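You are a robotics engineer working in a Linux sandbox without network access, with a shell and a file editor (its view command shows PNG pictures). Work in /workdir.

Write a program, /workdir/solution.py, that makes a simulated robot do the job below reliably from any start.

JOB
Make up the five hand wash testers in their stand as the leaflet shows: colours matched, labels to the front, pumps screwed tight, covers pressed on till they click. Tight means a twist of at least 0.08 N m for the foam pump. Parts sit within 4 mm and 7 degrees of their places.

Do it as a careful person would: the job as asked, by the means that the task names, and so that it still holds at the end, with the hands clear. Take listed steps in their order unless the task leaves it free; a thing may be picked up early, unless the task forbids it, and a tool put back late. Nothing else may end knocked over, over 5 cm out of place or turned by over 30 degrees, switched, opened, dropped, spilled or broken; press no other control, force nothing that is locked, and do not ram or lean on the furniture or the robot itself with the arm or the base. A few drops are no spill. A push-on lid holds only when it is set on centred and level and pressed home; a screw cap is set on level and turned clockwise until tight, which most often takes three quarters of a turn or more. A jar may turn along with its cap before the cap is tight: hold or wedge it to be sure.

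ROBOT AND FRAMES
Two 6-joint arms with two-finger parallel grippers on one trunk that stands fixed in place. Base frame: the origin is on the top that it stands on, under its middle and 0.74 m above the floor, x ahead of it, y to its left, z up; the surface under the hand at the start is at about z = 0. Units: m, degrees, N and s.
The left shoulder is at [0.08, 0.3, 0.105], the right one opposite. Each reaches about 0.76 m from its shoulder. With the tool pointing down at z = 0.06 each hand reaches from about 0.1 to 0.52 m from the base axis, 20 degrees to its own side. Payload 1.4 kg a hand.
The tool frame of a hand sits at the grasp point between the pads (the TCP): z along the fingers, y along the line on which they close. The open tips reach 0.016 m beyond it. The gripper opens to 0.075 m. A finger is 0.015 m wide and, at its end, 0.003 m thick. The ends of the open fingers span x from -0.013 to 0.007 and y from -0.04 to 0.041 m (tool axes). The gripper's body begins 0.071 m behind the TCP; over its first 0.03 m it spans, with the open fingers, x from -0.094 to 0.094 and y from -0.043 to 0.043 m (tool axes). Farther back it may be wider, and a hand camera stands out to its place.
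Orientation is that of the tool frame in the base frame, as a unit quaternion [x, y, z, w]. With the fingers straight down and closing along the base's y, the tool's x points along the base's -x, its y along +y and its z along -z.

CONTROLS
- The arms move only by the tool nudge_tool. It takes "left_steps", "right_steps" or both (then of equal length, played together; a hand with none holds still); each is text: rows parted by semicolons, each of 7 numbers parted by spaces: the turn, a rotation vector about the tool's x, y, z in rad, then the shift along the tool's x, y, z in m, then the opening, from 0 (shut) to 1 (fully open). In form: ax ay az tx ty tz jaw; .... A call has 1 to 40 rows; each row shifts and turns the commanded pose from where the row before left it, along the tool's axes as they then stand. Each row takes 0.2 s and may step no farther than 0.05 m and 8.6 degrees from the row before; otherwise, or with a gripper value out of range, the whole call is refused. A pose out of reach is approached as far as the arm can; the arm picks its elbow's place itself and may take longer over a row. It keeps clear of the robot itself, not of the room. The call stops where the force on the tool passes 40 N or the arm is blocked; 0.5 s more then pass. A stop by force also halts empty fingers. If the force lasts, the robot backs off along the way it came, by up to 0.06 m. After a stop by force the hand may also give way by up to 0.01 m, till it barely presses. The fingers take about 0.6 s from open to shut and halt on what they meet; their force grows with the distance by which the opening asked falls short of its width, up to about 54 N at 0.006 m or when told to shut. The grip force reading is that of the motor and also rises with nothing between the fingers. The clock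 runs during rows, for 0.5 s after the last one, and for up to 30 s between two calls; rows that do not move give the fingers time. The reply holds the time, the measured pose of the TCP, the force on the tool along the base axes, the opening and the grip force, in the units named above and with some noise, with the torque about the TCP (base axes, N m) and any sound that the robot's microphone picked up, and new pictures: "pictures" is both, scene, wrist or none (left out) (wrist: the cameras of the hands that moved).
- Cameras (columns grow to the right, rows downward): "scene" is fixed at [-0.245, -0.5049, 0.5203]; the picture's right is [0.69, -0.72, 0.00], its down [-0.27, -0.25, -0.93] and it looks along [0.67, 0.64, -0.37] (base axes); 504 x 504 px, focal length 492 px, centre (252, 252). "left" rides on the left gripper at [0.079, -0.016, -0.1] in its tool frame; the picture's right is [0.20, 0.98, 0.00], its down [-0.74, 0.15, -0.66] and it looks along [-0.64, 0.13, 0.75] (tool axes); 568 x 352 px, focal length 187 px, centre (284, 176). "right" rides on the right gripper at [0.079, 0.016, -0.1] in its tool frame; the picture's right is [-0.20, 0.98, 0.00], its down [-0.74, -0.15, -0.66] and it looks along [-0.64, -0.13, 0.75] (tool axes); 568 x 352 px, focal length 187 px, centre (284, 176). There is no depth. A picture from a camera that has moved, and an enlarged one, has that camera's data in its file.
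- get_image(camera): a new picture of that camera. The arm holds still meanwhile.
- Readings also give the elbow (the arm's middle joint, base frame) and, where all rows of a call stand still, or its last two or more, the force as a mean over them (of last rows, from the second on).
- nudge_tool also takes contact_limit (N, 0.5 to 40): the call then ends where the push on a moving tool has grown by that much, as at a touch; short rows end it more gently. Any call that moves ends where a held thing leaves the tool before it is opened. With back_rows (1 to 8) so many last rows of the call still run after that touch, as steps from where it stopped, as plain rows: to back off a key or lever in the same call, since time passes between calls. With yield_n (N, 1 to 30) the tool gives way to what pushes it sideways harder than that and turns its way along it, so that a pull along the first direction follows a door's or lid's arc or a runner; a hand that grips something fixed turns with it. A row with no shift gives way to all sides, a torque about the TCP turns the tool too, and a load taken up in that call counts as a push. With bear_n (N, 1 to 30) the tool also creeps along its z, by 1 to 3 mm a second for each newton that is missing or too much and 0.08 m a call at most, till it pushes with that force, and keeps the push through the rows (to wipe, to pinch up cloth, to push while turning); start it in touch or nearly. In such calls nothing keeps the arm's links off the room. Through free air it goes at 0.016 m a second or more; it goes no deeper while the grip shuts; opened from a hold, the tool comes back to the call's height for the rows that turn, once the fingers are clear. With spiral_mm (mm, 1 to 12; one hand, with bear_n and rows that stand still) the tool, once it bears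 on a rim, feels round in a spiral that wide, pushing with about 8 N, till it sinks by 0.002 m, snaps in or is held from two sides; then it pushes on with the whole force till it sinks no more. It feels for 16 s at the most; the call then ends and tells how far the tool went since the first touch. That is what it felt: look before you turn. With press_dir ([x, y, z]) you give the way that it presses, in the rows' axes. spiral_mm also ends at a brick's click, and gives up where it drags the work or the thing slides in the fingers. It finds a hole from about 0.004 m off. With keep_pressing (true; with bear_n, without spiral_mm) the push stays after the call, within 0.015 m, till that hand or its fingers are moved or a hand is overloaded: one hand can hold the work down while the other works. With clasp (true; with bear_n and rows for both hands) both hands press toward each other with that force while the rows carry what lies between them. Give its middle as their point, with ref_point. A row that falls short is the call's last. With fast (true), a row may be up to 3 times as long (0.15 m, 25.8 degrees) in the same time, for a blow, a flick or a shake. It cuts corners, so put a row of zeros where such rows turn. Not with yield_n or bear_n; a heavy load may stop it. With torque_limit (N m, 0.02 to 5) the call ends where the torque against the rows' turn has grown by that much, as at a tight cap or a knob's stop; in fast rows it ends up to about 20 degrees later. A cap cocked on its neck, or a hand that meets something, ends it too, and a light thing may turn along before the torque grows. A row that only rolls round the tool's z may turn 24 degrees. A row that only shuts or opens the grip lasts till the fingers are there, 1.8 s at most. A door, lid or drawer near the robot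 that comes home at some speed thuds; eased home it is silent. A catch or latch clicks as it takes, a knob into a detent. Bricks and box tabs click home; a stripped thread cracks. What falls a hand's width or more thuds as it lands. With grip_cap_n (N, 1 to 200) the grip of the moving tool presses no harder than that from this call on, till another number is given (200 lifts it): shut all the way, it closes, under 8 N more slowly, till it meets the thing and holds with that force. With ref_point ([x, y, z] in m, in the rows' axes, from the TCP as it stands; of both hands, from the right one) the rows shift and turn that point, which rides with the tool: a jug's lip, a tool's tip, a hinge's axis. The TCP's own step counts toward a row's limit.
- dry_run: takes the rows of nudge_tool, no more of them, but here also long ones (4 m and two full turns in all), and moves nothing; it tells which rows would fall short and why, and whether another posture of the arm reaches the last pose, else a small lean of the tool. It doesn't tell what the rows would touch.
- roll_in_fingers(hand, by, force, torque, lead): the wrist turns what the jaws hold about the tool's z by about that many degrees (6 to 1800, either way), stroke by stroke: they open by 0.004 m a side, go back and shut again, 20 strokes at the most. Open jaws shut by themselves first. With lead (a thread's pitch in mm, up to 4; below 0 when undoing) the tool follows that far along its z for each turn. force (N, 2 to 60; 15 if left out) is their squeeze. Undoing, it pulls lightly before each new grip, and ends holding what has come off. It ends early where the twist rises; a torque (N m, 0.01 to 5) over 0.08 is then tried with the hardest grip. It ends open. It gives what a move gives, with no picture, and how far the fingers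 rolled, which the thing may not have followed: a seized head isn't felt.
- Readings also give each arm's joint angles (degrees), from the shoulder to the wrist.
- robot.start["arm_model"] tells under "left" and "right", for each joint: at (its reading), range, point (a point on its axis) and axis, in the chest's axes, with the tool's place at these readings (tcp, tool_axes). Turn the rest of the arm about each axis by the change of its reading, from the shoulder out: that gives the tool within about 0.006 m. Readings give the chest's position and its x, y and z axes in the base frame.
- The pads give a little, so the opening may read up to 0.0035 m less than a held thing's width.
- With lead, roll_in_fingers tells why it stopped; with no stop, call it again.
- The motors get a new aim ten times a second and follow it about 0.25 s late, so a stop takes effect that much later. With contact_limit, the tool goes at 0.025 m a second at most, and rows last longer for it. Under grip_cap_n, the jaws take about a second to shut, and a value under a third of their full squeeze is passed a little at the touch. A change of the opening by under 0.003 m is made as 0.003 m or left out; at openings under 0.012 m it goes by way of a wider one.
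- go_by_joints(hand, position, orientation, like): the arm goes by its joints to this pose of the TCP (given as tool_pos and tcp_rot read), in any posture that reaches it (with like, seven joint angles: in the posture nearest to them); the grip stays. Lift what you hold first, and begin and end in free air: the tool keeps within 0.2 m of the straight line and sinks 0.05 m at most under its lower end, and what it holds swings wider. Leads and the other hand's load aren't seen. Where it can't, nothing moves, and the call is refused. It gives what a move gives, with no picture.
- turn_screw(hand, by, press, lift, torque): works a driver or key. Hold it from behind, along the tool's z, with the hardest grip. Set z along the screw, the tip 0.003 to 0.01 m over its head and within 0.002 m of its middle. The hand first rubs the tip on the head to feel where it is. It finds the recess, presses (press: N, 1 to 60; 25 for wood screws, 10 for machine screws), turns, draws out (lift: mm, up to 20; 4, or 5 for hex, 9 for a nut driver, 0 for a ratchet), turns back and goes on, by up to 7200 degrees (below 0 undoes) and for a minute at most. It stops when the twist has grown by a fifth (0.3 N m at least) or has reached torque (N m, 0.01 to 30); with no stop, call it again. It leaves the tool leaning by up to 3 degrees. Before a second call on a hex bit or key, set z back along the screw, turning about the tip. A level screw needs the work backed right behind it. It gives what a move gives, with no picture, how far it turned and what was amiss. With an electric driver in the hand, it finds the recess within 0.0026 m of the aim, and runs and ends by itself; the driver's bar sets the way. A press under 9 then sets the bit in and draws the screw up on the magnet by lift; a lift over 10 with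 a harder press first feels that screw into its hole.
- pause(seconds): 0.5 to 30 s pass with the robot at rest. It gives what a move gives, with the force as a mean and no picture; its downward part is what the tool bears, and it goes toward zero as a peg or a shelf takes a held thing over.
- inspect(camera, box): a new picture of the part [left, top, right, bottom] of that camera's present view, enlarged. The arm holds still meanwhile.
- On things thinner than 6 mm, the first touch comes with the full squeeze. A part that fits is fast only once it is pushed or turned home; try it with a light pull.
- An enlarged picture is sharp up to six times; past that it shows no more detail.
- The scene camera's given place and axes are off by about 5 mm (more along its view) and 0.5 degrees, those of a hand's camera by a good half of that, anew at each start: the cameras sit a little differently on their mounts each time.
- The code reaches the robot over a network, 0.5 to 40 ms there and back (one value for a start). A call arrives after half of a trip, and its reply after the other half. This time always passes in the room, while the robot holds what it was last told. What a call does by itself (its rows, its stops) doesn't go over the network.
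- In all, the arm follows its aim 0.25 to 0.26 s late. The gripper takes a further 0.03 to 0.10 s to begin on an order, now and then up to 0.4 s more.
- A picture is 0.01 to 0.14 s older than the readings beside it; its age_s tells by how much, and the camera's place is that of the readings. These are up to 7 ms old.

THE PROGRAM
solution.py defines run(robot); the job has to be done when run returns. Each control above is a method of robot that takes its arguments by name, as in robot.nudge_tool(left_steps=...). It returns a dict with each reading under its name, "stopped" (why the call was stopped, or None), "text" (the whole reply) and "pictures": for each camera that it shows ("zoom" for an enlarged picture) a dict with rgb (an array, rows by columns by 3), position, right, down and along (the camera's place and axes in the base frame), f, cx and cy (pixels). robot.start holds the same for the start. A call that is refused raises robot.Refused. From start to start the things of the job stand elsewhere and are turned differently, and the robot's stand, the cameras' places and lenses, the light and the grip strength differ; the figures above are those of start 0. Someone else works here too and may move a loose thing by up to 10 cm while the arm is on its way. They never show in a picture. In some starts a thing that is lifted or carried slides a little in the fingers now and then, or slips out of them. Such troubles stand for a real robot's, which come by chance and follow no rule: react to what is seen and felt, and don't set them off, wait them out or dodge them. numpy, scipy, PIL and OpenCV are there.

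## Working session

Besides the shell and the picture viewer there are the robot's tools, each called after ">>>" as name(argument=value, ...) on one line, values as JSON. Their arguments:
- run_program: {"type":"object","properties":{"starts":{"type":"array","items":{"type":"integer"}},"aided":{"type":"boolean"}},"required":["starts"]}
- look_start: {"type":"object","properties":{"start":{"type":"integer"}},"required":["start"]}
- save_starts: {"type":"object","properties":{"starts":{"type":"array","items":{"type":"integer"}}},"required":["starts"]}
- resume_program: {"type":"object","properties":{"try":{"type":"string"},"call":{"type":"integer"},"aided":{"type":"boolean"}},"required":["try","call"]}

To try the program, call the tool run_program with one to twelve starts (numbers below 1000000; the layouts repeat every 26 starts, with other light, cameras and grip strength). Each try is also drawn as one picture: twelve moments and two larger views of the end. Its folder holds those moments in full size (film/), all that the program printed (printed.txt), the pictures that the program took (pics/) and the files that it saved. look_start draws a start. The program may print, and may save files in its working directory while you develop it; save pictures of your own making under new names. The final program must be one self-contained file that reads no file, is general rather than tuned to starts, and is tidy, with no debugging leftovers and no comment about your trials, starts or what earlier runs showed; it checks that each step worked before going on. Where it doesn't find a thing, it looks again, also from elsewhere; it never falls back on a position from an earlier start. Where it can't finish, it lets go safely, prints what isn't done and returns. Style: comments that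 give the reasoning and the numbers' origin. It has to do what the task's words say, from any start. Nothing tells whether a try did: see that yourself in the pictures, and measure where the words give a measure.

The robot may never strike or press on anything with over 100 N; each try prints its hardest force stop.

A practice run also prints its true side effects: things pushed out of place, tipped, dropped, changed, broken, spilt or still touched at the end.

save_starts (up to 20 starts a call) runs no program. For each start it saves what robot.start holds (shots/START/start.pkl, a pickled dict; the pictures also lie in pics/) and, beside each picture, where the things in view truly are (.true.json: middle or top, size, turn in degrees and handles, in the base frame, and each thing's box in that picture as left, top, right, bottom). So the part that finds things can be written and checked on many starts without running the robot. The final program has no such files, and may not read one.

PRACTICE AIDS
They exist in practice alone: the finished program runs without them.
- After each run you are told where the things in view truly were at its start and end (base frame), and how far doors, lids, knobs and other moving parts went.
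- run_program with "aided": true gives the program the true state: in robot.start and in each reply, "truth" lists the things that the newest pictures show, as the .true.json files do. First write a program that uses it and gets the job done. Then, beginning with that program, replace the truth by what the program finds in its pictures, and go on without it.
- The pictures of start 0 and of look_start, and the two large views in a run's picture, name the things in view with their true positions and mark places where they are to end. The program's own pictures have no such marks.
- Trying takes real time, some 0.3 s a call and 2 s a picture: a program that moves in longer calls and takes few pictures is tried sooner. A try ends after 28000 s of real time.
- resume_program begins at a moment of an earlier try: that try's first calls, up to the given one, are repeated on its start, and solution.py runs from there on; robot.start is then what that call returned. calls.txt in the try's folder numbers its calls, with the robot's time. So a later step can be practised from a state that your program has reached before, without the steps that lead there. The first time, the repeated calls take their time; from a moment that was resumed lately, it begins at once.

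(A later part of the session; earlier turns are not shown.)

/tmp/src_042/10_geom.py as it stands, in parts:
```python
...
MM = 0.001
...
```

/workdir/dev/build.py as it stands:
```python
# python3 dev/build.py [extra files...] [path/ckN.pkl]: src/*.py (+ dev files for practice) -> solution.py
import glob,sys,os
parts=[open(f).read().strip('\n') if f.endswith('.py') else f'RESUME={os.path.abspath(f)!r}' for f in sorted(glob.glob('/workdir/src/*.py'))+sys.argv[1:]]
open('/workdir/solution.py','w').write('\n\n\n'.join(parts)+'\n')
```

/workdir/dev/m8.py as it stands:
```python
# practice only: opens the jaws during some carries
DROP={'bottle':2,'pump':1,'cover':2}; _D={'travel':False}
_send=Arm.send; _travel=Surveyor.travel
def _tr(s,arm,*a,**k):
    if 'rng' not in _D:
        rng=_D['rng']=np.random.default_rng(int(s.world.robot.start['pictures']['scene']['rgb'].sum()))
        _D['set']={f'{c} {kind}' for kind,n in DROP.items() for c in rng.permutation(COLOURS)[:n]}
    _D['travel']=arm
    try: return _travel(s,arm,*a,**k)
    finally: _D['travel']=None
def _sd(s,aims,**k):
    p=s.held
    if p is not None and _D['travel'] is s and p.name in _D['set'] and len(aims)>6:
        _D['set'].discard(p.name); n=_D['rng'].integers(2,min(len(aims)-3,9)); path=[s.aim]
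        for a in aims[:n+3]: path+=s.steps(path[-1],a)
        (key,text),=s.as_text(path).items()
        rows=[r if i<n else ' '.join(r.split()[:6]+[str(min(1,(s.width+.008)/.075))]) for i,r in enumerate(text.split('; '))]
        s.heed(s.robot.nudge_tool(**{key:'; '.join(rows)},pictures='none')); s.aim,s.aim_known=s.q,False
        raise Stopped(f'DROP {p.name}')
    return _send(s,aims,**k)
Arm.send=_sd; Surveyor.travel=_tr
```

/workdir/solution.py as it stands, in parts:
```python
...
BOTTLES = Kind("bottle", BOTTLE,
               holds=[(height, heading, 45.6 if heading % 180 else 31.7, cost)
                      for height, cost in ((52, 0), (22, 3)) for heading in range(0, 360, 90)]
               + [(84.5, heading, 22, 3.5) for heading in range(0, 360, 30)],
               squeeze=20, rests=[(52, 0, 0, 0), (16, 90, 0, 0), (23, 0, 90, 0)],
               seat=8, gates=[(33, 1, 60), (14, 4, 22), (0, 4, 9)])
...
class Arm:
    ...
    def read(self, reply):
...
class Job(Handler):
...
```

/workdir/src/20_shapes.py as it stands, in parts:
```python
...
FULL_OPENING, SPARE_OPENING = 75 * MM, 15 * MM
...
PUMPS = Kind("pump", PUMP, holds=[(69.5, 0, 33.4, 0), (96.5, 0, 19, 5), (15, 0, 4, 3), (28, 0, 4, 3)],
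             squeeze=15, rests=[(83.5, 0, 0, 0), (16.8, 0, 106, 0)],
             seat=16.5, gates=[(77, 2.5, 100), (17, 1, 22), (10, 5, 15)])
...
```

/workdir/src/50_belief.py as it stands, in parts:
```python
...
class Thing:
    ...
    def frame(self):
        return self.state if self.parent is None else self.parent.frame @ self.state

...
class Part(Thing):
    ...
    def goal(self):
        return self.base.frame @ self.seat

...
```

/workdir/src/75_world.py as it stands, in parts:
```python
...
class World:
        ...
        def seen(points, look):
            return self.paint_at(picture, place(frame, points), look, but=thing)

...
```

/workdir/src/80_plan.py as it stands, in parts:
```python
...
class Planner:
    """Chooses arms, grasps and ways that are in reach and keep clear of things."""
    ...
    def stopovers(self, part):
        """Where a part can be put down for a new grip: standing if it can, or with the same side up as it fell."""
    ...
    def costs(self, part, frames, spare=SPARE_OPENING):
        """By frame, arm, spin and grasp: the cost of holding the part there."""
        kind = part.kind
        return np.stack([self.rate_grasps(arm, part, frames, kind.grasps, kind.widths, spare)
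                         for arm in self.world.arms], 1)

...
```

View /workdir/dev/m12.png

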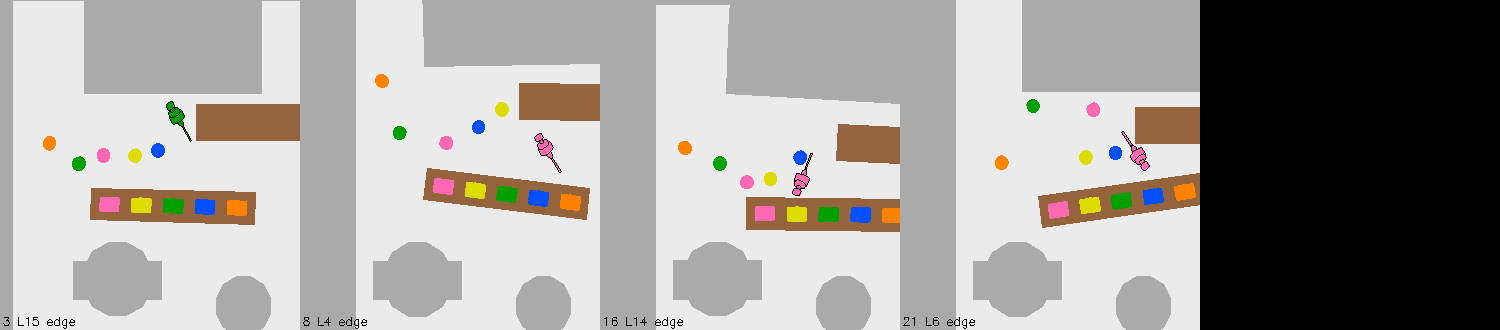

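```bash
cd /workdir && cat > /tmp/ex1.py <<'EOF'
_c=Planner.carry
def carry(s,part):
    r=_c(s,part); k=part.kind
    wide=s.costs(part,part.frame[None],SPARE_OPENING/2)[0]
    print_('   carry',part.name,'cost %.1f'%r.cost,'takeable',[(('L','R')[a],int(np.isfinite(wide[a]).sum()),'%.1f'%wide[a].min(),sorted({round(k.widths[g]/MM) for g in np.argwhere(np.isfinite(wide[a]))[:,1]})) for a in (0,1)])
    return r
Planner.carry=carry
EOF
EXTRA=/tmp/ex1.py python3 dev/t46.py p 12 22 3 8 16 21 2>&1 | cut -c1-260
```

```text
   carry green pump cost inf takeable [('L', 35, '0.1', [4, 33]), ('R', 2, '3.6', [4, 33])]
   carry green pump cost inf takeable [('L', 35, '0.1', [4, 33]), ('R', 2, '3.6', [4, 33])]
   carry green pump cost inf takeable [('L', 35, '0.1', [4, 33]), ('R', 2, '3.6', [4, 33])]
3 L 15 False 8s <<no hand can bring the >> <<no hand can bring the >> <<no hand can bring the >>
   carry pink pump cost inf takeable [('L', 28, '0.2', [4, 19, 33]), ('R', 12, '0.1', [4, 19, 33])]
   carry pink pump cost inf takeable [('L', 28, '0.2', [4, 19, 33]), ('R', 12, '0.1', [4, 19, 33])]
   carry pink pump cost inf takeable [('L', 28, '0.2', [4, 19, 33]), ('R', 12, '0.1', [4, 19, 33])]
8 L 4 False 10s <<no hand can bring the >> <<no hand can bring the >> <<no hand can bring the >>
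   carry pink pump cost inf takeable [('L', 4, '2.1', [33]), ('R', 1, '3.0', [33])]
   carry blue cover cost 0.3 takeable [('L', 34, '0.3', [31]), ('R', 4, '1.4', [31])]
   carry pink pump cost inf takeable [('L', 20, '0.1', [4, 33]), ('R', 19, '0.2', [4, 33])]
   carry pink pump cost inf takeable [('L', 20, '0.1', [4, 33]), ('R', 19, '0.2', [4, 33])]
   carry pink pump cost inf takeable [('L', 20, '0.1', [4, 33]), ('R', 19, '0.2', [4, 33])]
16 L 14 False 9s cl0.3 > <<no hand can bring the >> <<no hand can bring the >> <<no hand can bring the >>
   carry pink pump cost inf takeable [('L', 27, '0.1', [4, 33]), ('R', 3, '2.0', [4, 19])]
   carry blue cover cost 0.0 takeable [('L', 55, '0.0', [31]), ('R', 17, '0.2', [31])]
   carry pink pump cost inf takeable [('L', 27, '0.1', [4, 33]), ('R', 3, '2.0', [4, 19])]
   carry pink pump cost inf takeable [('L', 27, '0.1', [4, 33]), ('R', 3, '2.0', [4, 19])]
   carry pink pump cost inf takeable [('L', 27, '0.1', [4, 33]), ('R', 3, '2.0', [4, 19])]
21 L 6 False 12s cl0.0 > <<no hand can bring the >> <<no hand can bring the >> <<no hand can bring the >>
ok 0 of 22
```

```bash
cd /workdir && cat > /tmp/ex1.py <<'EOF'
_c=Planner.carry; seen=set()
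def carry(s,part):
    r=_c(s,part); k=part.kind
    if part.kind is PUMPS and id(part) not in seen:
        seen.add(id(part))
        g=s.costs(part,part.goal[None])[0].min(1)
        tl=lambda G: round(math.degrees(math.atan2(G[0,2],-G[2,2])))
        print_(part.name,'others on',[p.colour for p in s.world.pumps if p.placed])
        for a in (0,1): print_('  goal','LR'[a],[(round(k.widths[i]/MM),tl(k.grasps[i])) for i in np.flatnonzero(np.isfinite(g[a])) if abs(tl(k.grasps[i]))>35])
        fr=s.stopovers(part); th=s.costs(part,fr).min(2).min(0)
        for a in (0,1): print_('  stop','LR'[a],[(round(k.widths[i]/MM),tl(k.grasps[i])) for i in np.flatnonzero(np.isfinite(th[a])) if abs(tl(k.grasps[i]))<85 and k.widths[i]>.01])
    return r
Planner.carry=carry
EOF
EXTRA=/tmp/ex1.py python3 dev/t46.py p 12 22 3 8 16 21 2>&1 | cut -c1-260
```

```text
green pump others on ['pink', 'yellow', 'blue', 'orange']
  goal L [(33, 40), (33, 50), (33, 60), (33, 45), (33, 55), (19, 40), (19, 50), (19, 60), (19, 45), (19, 55)]
  goal R [(33, 40), (33, 50), (33, 45), (33, 55), (19, -70), (19, -60), (19, -50), (19, -40), (19, 40), (19, 50), (19, 60), (19, 70), (19, -65), (19, -55), (19, -45), (19, 45), (19, 55), (19, 65)]
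  stop L [(33, -80), (33, -70), (33, -60), (33, 70), (33, 80), (33, -65), (33, -55), (33, 65)]
  stop R [(33, -80), (33, -70), (33, -60), (33, 70), (33, 80), (33, -65), (33, -55), (33, 65)]
3 L 15 False 11s <<no hand can bring the >> <<no hand can bring the >> <<no hand can bring the >>
pink pump others on ['yellow', 'green', 'blue', 'orange']
  goal L [(33, 40), (33, 50), (33, 45), (33, 55), (19, 40), (19, 50), (19, 45), (19, 55)]
  goal R [(33, 50), (33, 60), (33, 45), (33, 55), (19, 50), (19, 60), (19, 70), (19, 45), (19, 55), (19, 65)]
  stop L [(33, -80), (33, -70), (33, -60), (33, 70), (33, 80), (33, -65), (33, -55)]
  stop R [(33, -80), (33, -70), (33, -60), (33, 70), (33, 80), (33, -65), (33, -55), (33, 65)]
8 L 4 False 12s <<no hand can bring the >> <<no hand can bring the >> <<no hand can bring the >>
pink pump others on ['yellow', 'green', 'blue']
  goal L [(33, 40), (33, 50), (33, 45)]
  goal R [(33, 40), (33, 50), (33, 45), (33, 55), (19, -60), (19, -50), (19, 40), (19, 50), (19, 60), (19, 70), (19, -65), (19, -55), (19, -45), (19, 45), (19, 55), (19, 65)]
  stop L [(33, -80), (33, -70), (33, -60), (33, 70), (33, 80), (33, -65), (33, 65)]
  stop R [(33, -80), (33, -70), (33, -60), (33, 70), (33, 80), (33, -65), (33, -55), (33, 65)]
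16 L 14 False 11s cl0.3 > <<no hand can bring the >> <<no hand can bring the >> <<no hand can bring the >>
pink pump others on ['yellow', 'green', 'blue', 'orange']
  goal L [(33, 40), (33, 45)]
  goal R [(33, 40), (33, 50), (33, 45), (33, 55), (19, 40), (19, 50), (19, 60), (19, 70), (19, 45), (19, 55), (19, 65)]
  stop L [(33, -80), (33, -70), (33, -60), (33, 70), (33, 80), (33, -65), (33, -55), (33, 65)]
  stop R [(33, -80), (33, -70), (33, -60), (33, 70), (33, 80), (33, -65), (33, -55), (33, 65)]
21 L 6 False 14s cl0.0 > <<no hand can bring the >> <<no hand can bring the >> <<no hand can bring the >>
ok 0 of 22
```

```bash
cd /workdir && cat > dev/m9.py <<'EOF'
# practice only: bottles alone, each dropped once (use after m8.py)
DROP={'bottle':5}
_done=Job.done
Job.done=lambda s,p: p.kind is not BOTTLES or _done(s,p)
EOF
python3 dev/build.py dev/log.py dev/full.py dev/m8.py dev/m9.py && python3 -c "import ast;ast.parse(open('solution.py').read())"
```

```text
(no output)
```

>>> run_program(starts=[2002,2003,2004,2005,2006,2007,2008,2009,2010,2011,2012,2013], aided=true)

```text
start 2002: the program ran to its end; ended at 2101 s after 1129 calls; force stops 0; side effects: none; picture: runs/043_start2002/film.png
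truly, at the start (base frame, m): tester stand middle [0.286, 0.166, 0.017], turned -97.0 degrees; tester bottle middle [0.444, 0.204, 0.044], turned -13.0 degrees; tester bottle middle [0.251, 0.459, 0.044], turned 131.0 degrees; tester bottle middle [0.442, 0.346, 0.044], turned 136.0 degrees; tester bottle middle [0.46, 0.452, 0.044], turned 71.0 degrees; tester bottle middle [0.529, 0.442, 0.044], turned -170.0 degrees; foam pump middle [0.425, 0.03, 0.065], turned -98.0 degrees; pump cover middle [0.381, 0.318, 0.017], turned 85.0 degrees; foam pump middle [0.405, -0.119, 0.065], turned -48.0 degrees; pump cover middle [0.429, 0.264, 0.017], turned 111.0 degrees; foam pump middle [0.432, 0.079, 0.065], turned 2.0 degrees; pump cover middle [0.396, 0.422, 0.017], turned 76.0 degrees; foam pump middle [0.418, -0.02, 0.065], turned 52.0 degrees; pump cover middle [0.416, 0.145, 0.017], turned 96.0 degrees; foam pump middle [0.411, -0.069, 0.065], turned 102.0 degrees; pump cover middle [0.349, 0.492, 0.017], turned -128.0 degrees
truly, at the end (base frame, m): tester stand middle [0.287, 0.165, 0.017], turned -97.0 degrees; tester bottle middle [0.304, 0.316, 0.052], turned -97.0 degrees; tester bottle middle [0.296, 0.241, 0.052], turned -96.0 degrees; tester bottle middle [0.286, 0.165, 0.052], turned -97.0 degrees; tester bottle middle [0.278, 0.09, 0.052], turned -96.0 degrees; foam pump middle [0.425, 0.03, 0.065], turned -98.0 degrees; pump cover middle [0.161, 0.034, 0.017], turned 112.0 degrees; foam pump middle [0.405, -0.119, 0.065], turned -48.0 degrees; pump cover middle [0.49, 0.188, 0.017], turned 93.0 degrees; foam pump middle [0.432, 0.079, 0.065], turned 2.0 degrees; foam pump middle [0.418, -0.02, 0.065], turned 52.0 degrees; pump cover middle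 [0.422, 0.122, 0.017], turned 113.0 degrees; foam pump middle [0.411, -0.069, 0.065], turned 102.0 degrees; figure nine tile middle [0.36, -0.284, 0.032], turned -90.0 degrees; figure seven tile middle [0.36, -0.34, 0.032], turned -90.0 degrees; figure four tile middle [0.36, -0.228, 0.032], turned -90.0 degrees
DROP yellow bottle
DROP pink bottle
DROP blue bottle
the left arm was held up
DROP green bottle
DROP orange bottle
no hand can bring the orange bottle to its place
no hand can bring the orange bottle to its place
no hand can bring the orange bottle to its place
no hand can bring the orange bottle to its place
no hand can bring the orange bottle to its place
no hand can bring the orange bottle to its place
no hand can bring the orange bottle to its place
no hand can bring the orange bottle to its place
Not done: orange bottle
cpu 1036 wall 2865

start 2003: the program ran to its end; ended at 835 s after 700 calls; force stops 0; side effects: none; picture: runs/043_start2003/film.png
truly, at the start (base frame, m): tester stand middle [0.319, 0.051, 0.017], turned -91.0 degrees; tester bottle middle [0.502, 0.119, 0.044], turned -78.0 degrees; tester bottle middle [0.495, 0.298, 0.044], turned 12.0 degrees; tester bottle middle [0.241, 0.229, 0.044], turned 2.0 degrees; tester bottle middle [0.512, 0.225, 0.044], turned 94.0 degrees; tester bottle middle [0.419, -0.004, 0.044], turned 155.0 degrees; foam pump middle [0.5, -0.055, 0.065], turned -90.0 degrees; pump cover middle [0.445, 0.229, 0.017], turned 79.0 degrees; foam pump middle [0.512, -0.261, 0.022], turned -121.0 degrees; pump cover middle [0.431, 0.163, 0.017], turned 105.0 degrees; foam pump middle [0.5, -0.005, 0.065], turned 10.0 degrees; pump cover middle [0.431, 0.298, 0.017], turned 105.0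 degrees; foam pump middle [0.5, -0.105, 0.065], turned 60.0 degrees; pump cover middle [0.427, 0.086, 0.017], turned -153.0 degrees; foam pump middle [0.5, -0.155, 0.065], turned 110.0 degrees; pump cover middle [0.332, 0.387, 0.017], turned -160.0 degrees
truly, at the end (base frame, m): tester stand middle [0.319, 0.051, 0.017], turned -91.0 degrees; tester bottle middle [0.321, 0.203, 0.052], turned -91.0 degrees; tester bottle middle [0.32, 0.126, 0.052], turned -91.0 degrees; tester bottle middle [0.318, 0.051, 0.052], turned -90.0 degrees; tester bottle middle [0.318, -0.025, 0.052], turned -91.0 degrees; foam pump middle [0.5, -0.055, 0.065], turned -90.0 degrees; pump cover middle [0.423, 0.231, 0.017], turned 92.0 degrees; foam pump middle [0.512, -0.261, 0.022], turned -121.0 degrees; pump cover middle [0.49, 0.175, 0.017], turned 102.0 degrees; foam pump middle [0.5, -0.005, 0.065], turned 10.0 degrees; pump cover middle [0.432, 0.301, 0.017], turned 108.0 degrees; foam pump middle [0.5, -0.105, 0.065], turned 60.0 degrees; pump cover middle [0.415, 0.062, 0.017], turned -144.0 degrees; foam pump middle [0.5, -0.155, 0.065], turned 110.0 degrees; pump cover middle [0.332, 0.387, 0.017], turned -160.0 degrees; figure four tile middle [0.41, -0.328, 0.032], turned -90.0 degrees
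DROP green bottle
DROP yellow bottle
DROP pink bottle
DROP blue bottle
DROP orange bottle
All five testers are made up.
cpu 233 wall 1379

start 2004: the program did not end by itself; ended at 126 s after 84 calls; force stops 0; side effects: pb bottle lemon is still touched; picture: runs/043_start2004/film.png
truly, at the start (base frame, m): tester stand middle [0.239, 0.097, 0.017], turned -93.0 degrees; tester bottle middle [0.531, 0.359, 0.044], turned 148.0 degrees; tester bottle middle [0.422, 0.091, 0.044], turned -129.0 degrees; tester bottle middle [0.48, -0.197, 0.044], turned -22.0 degrees; tester bottle middle [0.442, 0.365, 0.044], turned -85.0 degrees; tester bottle middle [0.424, 0.165, 0.044], turned 29.0 degrees; foam pump middle [0.4, -0.055, 0.065], turned -90.0 degrees; pump cover middle [0.332, 0.232, 0.017], turned 116.0 degrees; foam pump middle [0.406, -0.272, 0.022], turned -173.0 degrees; pump cover middle [0.359, 0.152, 0.017], turned 87.0 degrees; foam pump middle [0.4, -0.005, 0.065], turned 10.0 degrees; pump cover middle [0.403, 0.228, 0.017], turned 91.0 degrees; foam pump middle [0.4, -0.105, 0.065], turned 60.0 degrees; pump cover middle [0.318, 0.063, 0.017], turned 90.0 degrees; foam pump middle [0.4, -0.155, 0.065], turned 110.0 degrees; pump cover middle [0.338, 0.329, 0.017], turned 107.0 degrees
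truly, at the end (base frame, m): tester stand middle [0.239, 0.097, 0.017], turned -93.0 degrees; tester bottle middle [0.531, 0.359, 0.044], turned 148.0 degrees; tester bottle middle [0.373, 0.076, 0.031], turned -156.0 degrees; tester bottle middle [0.48, -0.197, 0.044], turned -22.0 degrees; tester bottle middle [0.442, 0.365, 0.044], turned -85.0 degrees; tester bottle middle [0.424, 0.165, 0.044], turned 29.0 degrees; foam pump middle [0.4, -0.055, 0.065], turned -90.0 degrees; pump cover middle [0.332, 0.232, 0.017], turned 116.0 degrees; foam pump middle [0.406, -0.272, 0.022], turned -173.0 degrees; pump cover middle [0.359, 0.184, 0.017], turned 84.0 degrees; foam pump middle [0.4, -0.005, 0.065], turned 10.0 degrees; pump cover middle [0.403, 0.228, 0.017], turned 91.0 degrees; foam pump middle [0.4, -0.105, 0.065], turned 60.0 degrees; pump cover middle [0.298, 0.05, 0.017], turned 110.0 degrees; foam pump middle [0.4, -0.155, 0.065], turned 110.0 degrees; pump cover middle [0.338, 0.329, 0.017], turned 107.0 degrees
DROP yellow bottle

start 2005: the program ran to its end; ended at 906 s after 656 calls; force stops 0; side effects: none; picture: runs/043_start2005/film.png
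truly, at the start (base frame, m): tester stand middle [0.196, 0.067, 0.017], turned -90.0 degrees; tester bottle middle [0.361, 0.172, 0.044], turned -175.0 degrees; tester bottle middle [0.366, 0.368, 0.044], turned 177.0 degrees; tester bottle middle [0.48, 0.376, 0.044], turned -154.0 degrees; tester bottle middle [0.352, 0.299, 0.044], turned 166.0 degrees; foam pump middle [0.364, -0.059, 0.065], turned -95.0 degrees; pump cover middle [0.339, 0.227, 0.017], turned 108.0 degrees; foam pump middle [0.352, -0.208, 0.065], turned -44.0 degrees; pump cover middle [0.317, 0.121, 0.017], turned 86.0 degrees; foam pump middle [0.368, -0.009, 0.065], turned 5.0 degrees; pump cover middle [0.27, 0.272, 0.017], turned 85.0 degrees; foam pump middle [0.36, -0.109, 0.065], turned 55.0 degrees; pump cover middle [0.273, -0.012, 0.017], turned 125.0 degrees; foam pump middle [0.356, -0.159, 0.065], turned 105.0 degrees; pump cover middle [0.286, 0.333, 0.017], turned 76.0 degrees; name card middle [0.352, -0.37, 0.021], turned -90.0 degrees
truly, at the end (base frame, m): tester stand middle [0.196, 0.067, 0.017], turned -90.0 degrees; tester bottle middle [0.197, 0.218, 0.052], turned -90.0 degrees; tester bottle middle [0.197, 0.142, 0.052], turned -91.0 degrees; tester bottle middle [0.196, 0.067, 0.052], turned -89.0 degrees; tester bottle middle [0.259, 0.149, 0.016], turned -173.0 degrees; tester bottle middle [0.195, -0.085, 0.052], turned -91.0 degrees; foam pump middle [0.364, -0.059, 0.065], turned -95.0 degrees; pump cover middle [0.35, 0.197, 0.017], turned 101.0 degrees; foam pump middle [0.352, -0.208, 0.065], turned -44.0 degrees; foam pump middle [0.368, -0.009, 0.065], turned 5.0 degrees; pump cover middle [0.27, 0.272, 0.017], turned 85.0 degrees; foam pump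 middle [0.36, -0.109, 0.065], turned 55.0 degrees; pump cover middle [0.273, -0.012, 0.017], turned 125.0 degrees; foam pump middle [0.356, -0.159, 0.065], turned 105.0 degrees; pump cover middle [0.229, 0.379, 0.017], turned 125.0 degrees; figure four tile middle [0.26, -0.328, 0.032], turned -90.0 degrees
DROP green bottle
DROP orange bottle
DROP pink bottle
DROP yellow bottle
DROP blue bottle
no hand can bring the blue bottle to its place
no hand can bring the blue bottle to its place
no hand can bring the blue bottle to its place
no hand can bring the blue bottle to its place
no hand can bring the blue bottle to its place
no hand can bring the blue bottle to its place
no hand can bring the blue bottle to its place
no hand can bring the blue bottle to its place
no hand can bring the blue bottle to its place
no hand can bring the blue bottle to its place
no hand can bring the blue bottle to its place
Not done: blue bottle
cpu 310 wall 1507

start 2006: the program ran to its end; ended at 809 s after 612 calls; force stops 0; side effects: none; picture: runs/043_start2006/film.png
truly, at the start (base frame, m): tester stand middle [0.249, 0.087, 0.017], turned -97.0 degrees; tester bottle middle [0.263, -0.159, 0.044], turned -173.0 degrees; tester bottle middle [0.2, 0.365, 0.044], turned 74.0 degrees; tester bottle middle [0.363, 0.034, 0.044], turned -50.0 degrees; tester bottle middle [0.438, 0.257, 0.044], turned 76.0 degrees; tester bottle middle [0.465, 0.165, 0.044], turned 156.0 degrees; foam pump middle [0.453, -0.02, 0.065], turned -90.0 degrees; pump cover middle [0.362, 0.231, 0.017], turned -143.0 degrees; foam pump middle [0.473, -0.208, 0.022], turned 53.0 degrees; pump cover middle [0.437, 0.099, 0.017], turned 88.0 degrees; foam pump middle [0.453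, 0.03, 0.065], turned 10.0 degrees; pump cover middle [0.384, 0.341, 0.017], turned 101.0 degrees; foam pump middle [0.453, -0.07, 0.065], turned 60.0 degrees; pump cover middle [0.397, 0.154, 0.017], turned 102.0 degrees; foam pump middle [0.453, -0.12, 0.065], turned 110.0 degrees; pump cover middle [0.499, 0.383, 0.017], turned 52.0 degrees
truly, at the end (base frame, m): tester stand middle [0.249, 0.087, 0.017], turned -97.0 degrees; tester bottle middle [0.266, 0.238, 0.052], turned -98.0 degrees; tester bottle middle [0.156, 0.281, 0.016], turned -96.0 degrees; tester bottle middle [0.249, 0.087, 0.052], turned -97.0 degrees; tester bottle middle [0.24, 0.011, 0.052], turned -96.0 degrees; tester bottle middle [0.231, -0.064, 0.052], turned -98.0 degrees; foam pump middle [0.453, -0.02, 0.065], turned -90.0 degrees; pump cover middle [0.362, 0.231, 0.017], turned -143.0 degrees; foam pump middle [0.473, -0.208, 0.022], turned 53.0 degrees; pump cover middle [0.44, 0.097, 0.017], turned 89.0 degrees; foam pump middle [0.453, 0.03, 0.065], turned 10.0 degrees; pump cover middle [0.384, 0.341, 0.017], turned 101.0 degrees; foam pump middle [0.453, -0.07, 0.065], turned 60.0 degrees; pump cover middle [0.397, 0.154, 0.017], turned 102.0 degrees; foam pump middle [0.453, -0.12, 0.065], turned 110.0 degrees; pump cover middle [0.499, 0.383, 0.017], turned 52.0 degrees
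DROP green bottle
DROP blue bottle
DROP yellow bottle
DROP orange bottle
DROP pink bottle
no hand can bring the yellow bottle to its place
no hand can bring the yellow bottle to its place
no hand can bring the yellow bottle to its place
no hand can bring the yellow bottle to its place
no hand can bring the yellow bottle to its place
no hand can bring the yellow bottle to its place
no hand can bring the yellow bottle to its place
no hand can bring the yellow bottle to its place
no hand can bring the yellow bottle to its place
no hand can bring the yellow bottle to its place
no hand can bring the yellow bottle to its place
Not done: yellow bottle
cpu 335 wall 1514

start 2007: the program ran to its end; ended at 1054 s after 727 calls; force stops 0; side effects: none; picture: runs/043_start2007/film.png
truly, at the start (base frame, m): tester stand middle [0.221, 0.167, 0.017], turned -82.0 degrees; tester bottle middle [0.322, 0.031, 0.044], turned -83.0 degrees; tester bottle middle [0.408, 0.476, 0.044], turned 136.0 degrees; tester bottle middle [0.422, 0.212, 0.044], turned 159.0 degrees; tester bottle middle [0.39, 0.401, 0.044], turned 122.0 degrees; tester bottle middle [0.258, 0.41, 0.044], turned 110.0 degrees; foam pump middle [0.408, 0.051, 0.065], turned -90.0 degrees; pump cover middle [0.393, 0.309, 0.017], turned 66.0 degrees; foam pump middle [0.407, -0.169, 0.022], turned -126.0 degrees; pump cover middle [0.357, 0.24, 0.017], turned 78.0 degrees; foam pump middle [0.408, 0.101, 0.065], turned 10.0 degrees; pump cover middle [0.333, 0.332, 0.017], turned 72.0 degrees; foam pump middle [0.409, 0.001, 0.065], turned 60.0 degrees; pump cover middle [0.341, 0.182, 0.017], turned 56.0 degrees; foam pump middle [0.409, -0.049, 0.065], turned 110.0 degrees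; pump cover middle [0.322, 0.495, 0.017], turned -103.0 degrees
truly, at the end (base frame, m): tester stand middle [0.221, 0.167, 0.017], turned -82.0 degrees; tester bottle middle [0.361, -0.052, 0.024], turned -167.0 degrees; tester bottle middle [0.211, 0.243, 0.052], turned -83.0 degrees; tester bottle middle [0.221, 0.167, 0.052], turned -83.0 degrees; tester bottle middle [0.231, 0.092, 0.052], turned -82.0 degrees; tester bottle middle [0.241, 0.016, 0.052], turned -82.0 degrees; foam pump middle [0.408, 0.051, 0.065], turned -90.0 degrees; pump cover middle [0.439, 0.337, 0.017], turned 67.0 degrees; foam pump middle [0.407, -0.169, 0.022], turned -126.0 degrees; pump cover middle [0.357, 0.24, 0.017], turned 78.0 degrees; foam pump middle [0.408, 0.101, 0.065], turned 10.0 degrees; pump cover middle [0.333, 0.332, 0.017], turned 72.0 degrees; foam pump middle [0.409, 0.001, 0.065], turned 60.0 degrees; pump cover middle [0.341, 0.182, 0.017], turned 56.0 degrees; foam pump middle [0.409, -0.049, 0.065], turned 110.0 degrees; pump cover middle [0.321, 0.497, 0.017], turned -102.0 degrees
DROP orange bottle
DROP blue bottle
DROP green bottle
the left arm was held up
DROP pink bottle
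the yellow bottle is not as it was
DROP yellow bottle
no hand can bring the pink bottle to its place
no hand can bring the pink bottle to its place
no hand can bring the pink bottle to its place
no hand can bring the pink bottle to its place
no hand can bring the pink bottle to its place
no hand can bring the pink bottle to its place
no hand can bring the pink bottle to its place
no hand can bring the pink bottle to its place
no hand can bring the pink bottle to its place
no hand can bring the pink bottle to its place
no hand can bring the pink bottle to its place
Not done: pink bottle
cpu 368 wall 1667

start 2008: the program ran to its end; ended at 1056 s after 700 calls; force stops 0; side effects: none; picture: runs/043_start2008/film.png
truly, at the start (base frame, m): tester stand middle [0.234, 0.054, 0.017], turned -83.0 degrees; tester bottle middle [0.217, 0.361, 0.044], turned -32.0 degrees; tester bottle middle [0.318, 0.417, 0.044], turned 29.0 degrees; tester bottle middle [0.498, -0.235, 0.044], turned 16.0 degrees; tester bottle middle [0.424, 0.187, 0.044], turned 158.0 degrees; tester bottle middle [0.455, 0.349, 0.044], turned 171.0 degrees; foam pump middle [0.4, -0.055, 0.065], turned -90.0 degrees; pump cover middle [0.437, 0.12, 0.017], turned 119.0 degrees; foam pump middle [0.382, -0.286, 0.022], turned -133.0 degrees; pump cover middle [0.331, 0.139, 0.017], turned 107.0 degrees; foam pump middle [0.4, -0.005, 0.065], turned 10.0 degrees; pump cover middle [0.445, 0.263, 0.017], turned 86.0 degrees; foam pump middle [0.4, -0.105, 0.065], turned 60.0 degrees; pump cover middle [0.341, 0.068, 0.017], turned 82.0 degrees; foam pump middle [0.4, -0.155, 0.065], turned 110.0 degrees; pump cover middle [0.32, 0.338, 0.017], turned 71.0 degrees
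truly, at the end (base frame, m): tester stand middle [0.234, 0.054, 0.017], turned -83.0 degrees; tester bottle middle [0.215, 0.205, 0.052], turned -83.0 degrees; tester bottle middle [0.224, 0.128, 0.052], turned -83.0 degrees; tester bottle middle [0.58, -0.126, 0.019], turned -74.0 degrees; tester bottle middle [0.243, -0.021, 0.052], turned -83.0 degrees; tester bottle middle [0.253, -0.096, 0.052], turned -83.0 degrees; foam pump middle [0.4, -0.055, 0.065], turned -90.0 degrees; pump cover middle [0.456, 0.016, 0.017], turned 63.0 degrees; foam pump middle [0.382, -0.286, 0.022], turned -133.0 degrees; pump cover middle [0.326, 0.136, 0.017], turned 106.0 degrees; foam pump middle [0.4, -0.005, 0.065], turned 10.0 degrees; pump cover middle [0.445, 0.263, 0.017], turned 86.0 degrees; foam pump middle [0.4, -0.105, 0.065], turned 60.0 degrees; pump cover middle [0.341, 0.068, 0.017], turned 82.0 degrees; foam pump middle [0.4, -0.155, 0.065], turned 110.0 degrees; pump cover middle [0.32, 0.338, 0.017], turned 71.0 degrees
DROP pink bottle
DROP blue bottle
DROP orange bottle
DROP green bottle
DROP yellow bottle
no hand can bring the green bottle to its place
no hand can bring the green bottle to its place
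no hand can bring the green bottle to its place
no hand can bring the green bottle to its place
no hand can bring the green bottle to its place
no hand can bring the green bottle to its place
no hand can bring the green bottle to its place
no hand can bring the green bottle to its place
no hand can bring the green bottle to its place
no hand can bring the green bottle to its place
no hand can bring the green bottle to its place
Not done: green bottle
cpu 421 wall 1759

start 2009: the program did not end by itself; ended at 350 s after 255 calls; force stops 0; side effects: pb bottle aqua is still touched; picture: runs/043_start2009/film.png
truly, at the start (base frame, m): tester stand middle [0.246, 0.131, 0.017], turned -97.0 degrees; tester bottle middle [0.341, 0.048, 0.044], turned -94.0 degrees; tester bottle middle [0.538, 0.435, 0.044], turned 147.0 degrees; tester bottle middle [0.436, 0.237, 0.044], turned 81.0 degrees; tester bottle middle [0.192, 0.369, 0.044], turned -9.0 degrees; tester bottle middle [0.45, 0.374, 0.044], turned 176.0 degrees; foam pump middle [0.431, 0.001, 0.065], turned -89.0 degrees; pump cover middle [0.375, 0.267, 0.017], turned 92.0 degrees; foam pump middle [0.433, -0.149, 0.065], turned -39.0 degrees; pump cover middle [0.451, 0.136, 0.017], turned 119.0 degrees; foam pump middle [0.43, 0.051, 0.065], turned 11.0 degrees; pump cover middle [0.303, 0.405, 0.017], turned 110.0 degrees; foam pump middle [0.432, -0.049, 0.065], turned 61.0 degrees; pump cover middle [0.367, 0.149, 0.017], turned 86.0 degrees; foam pump middle [0.433, -0.099, 0.065], turned 111.0 degrees; pump cover middle [0.38, 0.339, 0.017], turned -28.0 degrees
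truly, at the end (base frame, m): tester stand middle [0.246, 0.131, 0.017], turned -97.0 degrees; tester bottle middle [0.14, -0.07, 0.044], turned 150.0 degrees; tester bottle middle [0.538, 0.435, 0.044], turned 147.0 degrees; tester bottle middle [0.246, 0.131, 0.052], turned -96.0 degrees; tester bottle middle [0.361, 0.034, 0.043], turned -146.0 degrees; tester bottle middle [0.45, 0.374, 0.044], turned 176.0 degrees; foam pump middle [0.431, 0.001, 0.065], turned -89.0 degrees; pump cover middle [0.314, 0.376, 0.017], turned 158.0 degrees; foam pump middle [0.433, -0.149, 0.065], turned -39.0 degrees; pump cover middle [0.451, 0.136, 0.017], turned 119.0 degrees; foam pump middle [0.43, 0.051, 0.065], turned 11.0 degrees; pump cover middle [0.303, 0.406, 0.017], turned 110.0 degrees; foam pump middle [0.432, -0.049, 0.065], turned 61.0 degrees; foam pump middle [0.433, -0.099, 0.065], turned 111.0 degrees; pump cover middle [0.38, 0.339, 0.017], turned -28.0 degrees; pump holder middle [0.432, -0.049, 0.036], turned 1.0 degrees
DROP green bottle
DROP pink bottle
DROP blue bottle
the blue bottle is not as it was

start 2010: the program ran to its end; ended at 737 s after 649 calls; force stops 0; side effects: none; picture: runs/043_start2010/film.png
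truly, at the start (base frame, m): tester stand middle [0.302, 0.087, 0.017], turned -95.0 degrees; tester bottle middle [0.52, 0.146, 0.044], turned -98.0 degrees; tester bottle middle [0.508, 0.381, 0.044], turned -173.0 degrees; tester bottle middle [0.479, 0.086, 0.044], turned 3.0 degrees; tester bottle middle [0.496, 0.246, 0.044], turned -102.0 degrees; tester bottle middle [0.298, 0.342, 0.044], turned 10.0 degrees; foam pump middle [0.5, -0.055, 0.065], turned -90.0 degrees; pump cover middle [0.398, 0.222, 0.017], turned 108.0 degrees; foam pump middle [0.496, -0.268, 0.017], turned -122.0 degrees; pump cover middle [0.408, 0.14, 0.017], turned 105.0 degrees; foam pump middle [0.5, -0.005, 0.065], turned 10.0 degrees; pump cover middle [0.379, 0.352, 0.017], turned 55.0 degrees; foam pump middle [0.5, -0.105, 0.065], turned 60.0 degrees; pump cover middle [0.388, 0.08, 0.017], turned 171.0 degrees; foam pump middle [0.5, -0.155, 0.065], turned 110.0 degrees; pump cover middle [0.436, 0.336, 0.017], turned 86.0 degrees
truly, at the end (base frame, m): tester stand middle [0.302, 0.087, 0.017], turned -95.0 degrees; tester bottle middle [0.315, 0.238, 0.052], turned -94.0 degrees; tester bottle middle [0.309, 0.163, 0.052], turned -95.0 degrees; tester bottle middle [0.301, 0.086, 0.052], turned -94.0 degrees; tester bottle middle [0.295, 0.011, 0.052], turned -94.0 degrees; tester bottle middle [0.289, -0.064, 0.052], turned -95.0 degrees; foam pump middle [0.5, -0.055, 0.065], turned -90.0 degrees; pump cover middle [0.398, 0.222, 0.017], turned 108.0 degrees; foam pump middle [0.496, -0.268, 0.017], turned -122.0 degrees; pump cover middle [0.375, 0.08, 0.017], turned 103.0 degrees; foam pump middle [0.5, -0.005, 0.065], turned 10.0 degrees; pump cover middle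 [0.371, 0.354, 0.017], turned 55.0 degrees; foam pump middle [0.5, -0.105, 0.065], turned 60.0 degrees; pump cover middle [0.354, 0.055, 0.017], turned 105.0 degrees; foam pump middle [0.5, -0.155, 0.065], turned 110.0 degrees; pump cover middle [0.407, 0.346, 0.017], turned 81.0 degrees
DROP blue bottle
DROP orange bottle
DROP green bottle
the pink bottle is not as it was
DROP pink bottle
DROP yellow bottle
All five testers are made up.
cpu 213 wall 1271

start 2011: the program ran to its end; ended at 959 s after 732 calls; force stops 0; side effects: none; picture: runs/043_start2011/film.png
truly, at the start (base frame, m): tester stand middle [0.153, 0.031, 0.017], turned -95.0 degrees; tester bottle middle [0.362, 0.189, 0.044], turned -78.0 degrees; tester bottle middle [0.368, 0.378, 0.044], turned 106.0 degrees; tester bottle middle [0.259, -0.016, 0.044], turned 34.0 degrees; tester bottle middle [0.524, 0.372, 0.044], turned -10.0 degrees; tester bottle middle [0.171, 0.326, 0.044], turned -73.0 degrees; pump cover middle [0.257, 0.233, 0.017], turned 110.0 degrees; foam pump middle [0.363, -0.254, 0.022], turned 138.0 degrees; pump cover middle [0.264, 0.153, 0.017], turned 111.0 degrees; pump cover middle [0.354, 0.275, 0.017], turned 91.0 degrees; foam pump middle [0.356, -0.112, 0.065], turned 59.0 degrees; pump cover middle [0.252, 0.092, 0.017], turned 76.0 degrees; foam pump middle [0.355, -0.162, 0.065], turned 109.0 degrees; pump cover middle [0.3, 0.37, 0.017], turned 82.0 degrees; name card middle [0.352, -0.377, 0.021], turned -91.0 degrees; figure nine tile middle [0.306, -0.362, 0.032], turned -91.0 degrees
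truly, at the end (base frame, m): tester stand middle [0.153, 0.031, 0.017], turned -95.0 degrees; tester bottle middle [0.165, 0.183, 0.052], turned -96.0 degrees; tester bottle middle [0.159, 0.107, 0.052], turned -95.0 degrees; tester bottle middle [0.153, 0.032, 0.052], turned -94.0 degrees; tester bottle middle [0.574, 0.378, 0.023], turned -25.0 degrees; tester bottle middle [0.141, -0.12, 0.052], turned -95.0 degrees; foam pump middle [0.358, -0.062, 0.065], turned -92.0 degrees; foam pump middle [0.363, -0.254, 0.022], turned 138.0 degrees; pump cover middle [0.264, 0.153, 0.017], turned 111.0 degrees; foam pump middle [0.358, -0.012, 0.065], turned 9.0 degrees; pump cover middle [0.354, 0.275, 0.017], turned 91.0 degrees; foam pump middle [0.356, -0.112, 0.065], turned 59.0 degrees; pump cover middle [0.252, 0.092, 0.017], turned 76.0 degrees; foam pump middle [0.355, -0.162, 0.065], turned 109.0 degrees; pump cover middle [0.3, 0.37, 0.017], turned 82.0 degrees; figure four tile middle [0.261, -0.333, 0.032], turned -91.0 degrees
DROP pink bottle
DROP green bottle
DROP blue bottle
DROP yellow bottle
DROP orange bottle
the right arm stopped: stopped in row 4 (right hand): the held thing left the tool; the commanded pose is now the measured one
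no hand can bring the blue bottle to its place
no hand can bring the blue bottle to its place
no hand can bring the blue bottle to its place
no hand can bring the blue bottle to its place
no hand can bring the blue bottle to its place
no hand can bring the blue bottle to its place
no hand can bring the blue bottle to its place
no hand can bring the blue bottle to its place
no hand can bring the blue bottle to its place
no hand can bring the blue bottle to its place
no hand can bring the blue bottle to its place
Not done: blue bottle
cpu 352 wall 1651

start 2012: the program ran to its end; ended at 833 s after 667 calls; force stops 0; side effects: none; picture: runs/043_start2012/film.png
truly, at the start (base frame, m): tester stand middle [0.335, 0.07, 0.017], turned -90.0 degrees; tester bottle middle [0.499, 0.081, 0.044], turned -169.0 degrees; tester bottle middle [0.414, 0.368, 0.044], turned -2.0 degrees; tester bottle middle [0.227, 0.019, 0.044], turned 11.0 degrees; tester bottle middle [0.524, 0.197, 0.044], turned -115.0 degrees; tester bottle middle [0.484, 0.367, 0.044], turned -137.0 degrees; foam pump middle [0.445, -0.072, 0.065], turned -90.0 degrees; pump cover middle [0.465, 0.235, 0.017], turned 94.0 degrees; foam pump middle [0.444, -0.222, 0.065], turned -40.0 degrees; pump cover middle [0.455, 0.15, 0.017], turned 79.0 degrees; foam pump middle [0.445, -0.022, 0.065], turned 10.0 degrees; pump cover middle [0.339, 0.323, 0.017], turned 58.0 degrees; foam pump middle [0.445, -0.122, 0.065], turned 60.0 degrees; pump cover middle [0.439, 0.044, 0.017], turned 12.0 degrees; foam pump middle [0.444, -0.172, 0.065], turned 110.0 degrees; pump cover middle [0.28, 0.365, 0.017], turned 107.0 degrees
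truly, at the end (base frame, m): tester stand middle [0.335, 0.07, 0.017], turned -90.0 degrees; tester bottle middle [0.335, 0.222, 0.052], turned -90.0 degrees; tester bottle middle [0.335, 0.146, 0.052], turned -90.0 degrees; tester bottle middle [0.335, 0.069, 0.052], turned -90.0 degrees; tester bottle middle [0.335, -0.006, 0.052], turned -91.0 degrees; tester bottle middle [0.335, -0.082, 0.052], turned -90.0 degrees; foam pump middle [0.445, -0.072, 0.065], turned -90.0 degrees; pump cover middle [0.483, 0.218, 0.017], turned 98.0 degrees; foam pump middle [0.444, -0.222, 0.065], turned -40.0 degrees; pump cover middle [0.47, 0.158, 0.017], turned 80.0 degrees; foam pump middle [0.445, -0.022, 0.065], turned 10.0 degrees; pump cover middle [0.339, 0.323, 0.017], turned 58.0 degrees; foam pump middle [0.445, -0.122, 0.065], turned 60.0 degrees; pump cover middle [0.439, 0.044, 0.017], turned 12.0 degrees; foam pump middle [0.444, -0.172, 0.065], turned 110.0 degrees; pump cover middle [0.28, 0.365, 0.017], turned 107.0 degrees
DROP yellow bottle
DROP green bottle
DROP blue bottle
the left arm stopped: stopped in row 18 (left hand): the held thing left the tool; the commanded pose is now the measured one
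the blue bottle has slipped out
DROP pink bottle
DROP orange bottle
All five testers are made up.
cpu 236 wall 1325

start 2013: the program did not end by itself; ended at 151 s after 97 calls; force stops 0; side effects: none; picture: runs/043_start2013/film.png
truly, at the start (base frame, m): tester stand middle [0.302, 0.144, 0.017], turned -88.0 degrees; tester bottle middle [0.441, 0.41, 0.044], turned 119.0 degrees; tester bottle middle [0.187, 0.401, 0.044], turned 112.0 degrees; tester bottle middle [0.165, 0.065, 0.044], turned 40.0 degrees; tester bottle middle [0.549, 0.399, 0.044], turned 121.0 degrees; tester bottle middle [0.461, 0.277, 0.044], turned 83.0 degrees; foam pump middle [0.457, -0.012, 0.065], turned -92.0 degrees; pump cover middle [0.383, 0.265, 0.017], turned 71.0 degrees; foam pump middle [0.451, -0.209, 0.022], turned 134.0 degrees; pump cover middle [0.473, 0.156, 0.017], turned 41.0 degrees; foam pump middle [0.459, 0.038, 0.065], turned 8.0 degrees; pump cover middle [0.402, 0.323, 0.017], turned 74.0 degrees; foam pump middle [0.455, -0.062, 0.065], turned 58.0 degrees; pump cover middle [0.41, 0.103, 0.017], turned 87.0 degrees; foam pump middle [0.453, -0.112, 0.065], turned 108.0 degrees; pump cover middle [0.273, 0.447, 0.017], turned 97.0 degrees
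truly, at the end (base frame, m): tester stand middle [0.302, 0.144, 0.017], turned -88.0 degrees; tester bottle middle [0.441, 0.41, 0.044], turned 119.0 degrees; tester bottle middle [0.187, 0.401, 0.044], turned 112.0 degrees; tester bottle middle [0.223, 0.057, 0.023], turned 120.0 degrees; tester bottle middle [0.549, 0.399, 0.044], turned 121.0 degrees; tester bottle middle [0.461, 0.277, 0.044], turned 83.0 degrees; foam pump middle [0.457, -0.012, 0.065], turned -92.0 degrees; pump cover middle [0.383, 0.265, 0.017], turned 71.0 degrees; foam pump middle [0.451, -0.209, 0.022], turned 134.0 degrees; pump cover middle [0.473, 0.156, 0.017], turned 41.0 degrees; foam pump middle [0.459, 0.038, 0.065], turned 8.0 degrees; pump cover middle [0.402, 0.323, 0.017], turned 74.0 degrees; foam pump middle [0.455, -0.062, 0.065], turned 58.0 degrees; pump cover middle [0.41, 0.103, 0.017], turned 87.0 degrees; foam pump middle [0.453, -0.112, 0.065], turned 108.0 degrees; pump cover middle [0.273, 0.447, 0.017], turned 97.0 degrees
DROP green bottle
```

```bash
cd /workdir; ls -la runs/043_start2004 runs/043_start2013 | grep -v ck; tail -3 runs/043_start2004/calls.txt | cut -c1-200; tail -2 runs/043_start2009/calls.txt | cut -c1-200; tail -2 runs/043_start2013/calls.txt | cut -c1-200; cat runs/043_start2004/printed.txt; free -m; cat /sys/fs/cgroup/memory.max /sys/fs/cgroup/memory.events 2>/dev/null
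```

```text
runs/043_start2004:
total 18100
drwxr-xr-x   4 agent agent    4096 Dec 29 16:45 .
drwxr-xr-x 129 agent agent    4096 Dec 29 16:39 ..
-rw-r--r--   1 agent agent    1652 Jan  1  1970 calls.txt
drwxr-xr-x   2 agent agent    4096 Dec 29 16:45 film
-rw-r--r--   1 agent agent 1185741 Jan  1  1970 film.png
drwxr-xr-x   2 agent agent    4096 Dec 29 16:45 pics
-rw-r--r--   1 agent agent      19 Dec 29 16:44 printed.txt
-rw-r--r--   1 agent agent  136446 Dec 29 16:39 solution.py

runs/043_start2013:
total 18196
drwxr-xr-x   4 agent agent    4096 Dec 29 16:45 .
drwxr-xr-x 129 agent agent    4096 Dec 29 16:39 ..
-rw-r--r--   1 agent agent    1945 Jan  1  1970 calls.txt
drwxr-xr-x   2 agent agent    4096 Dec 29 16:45 film
-rw-r--r--   1 agent agent 1293036 Jan  1  1970 film.png
drwxr-xr-x   2 agent agent    4096 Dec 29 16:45 pics
-rw-r--r--   1 agent agent      18 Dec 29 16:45 printed.txt
-rw-r--r--   1 agent agent  136446 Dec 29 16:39 solution.py
82 125.6 s inspect
83 125.6 s inspect
84 125.6 s inspect
254 350.4 s nudge_tool
255 350.4 s inspect
96 150.6 s get_image
97 150.9 s get_image
DROP yellow bottle
               total        used        free      shared  buff/cache   available
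Mem:            3984         388        3070          13         809        3596
Swap:              0           0           0
```

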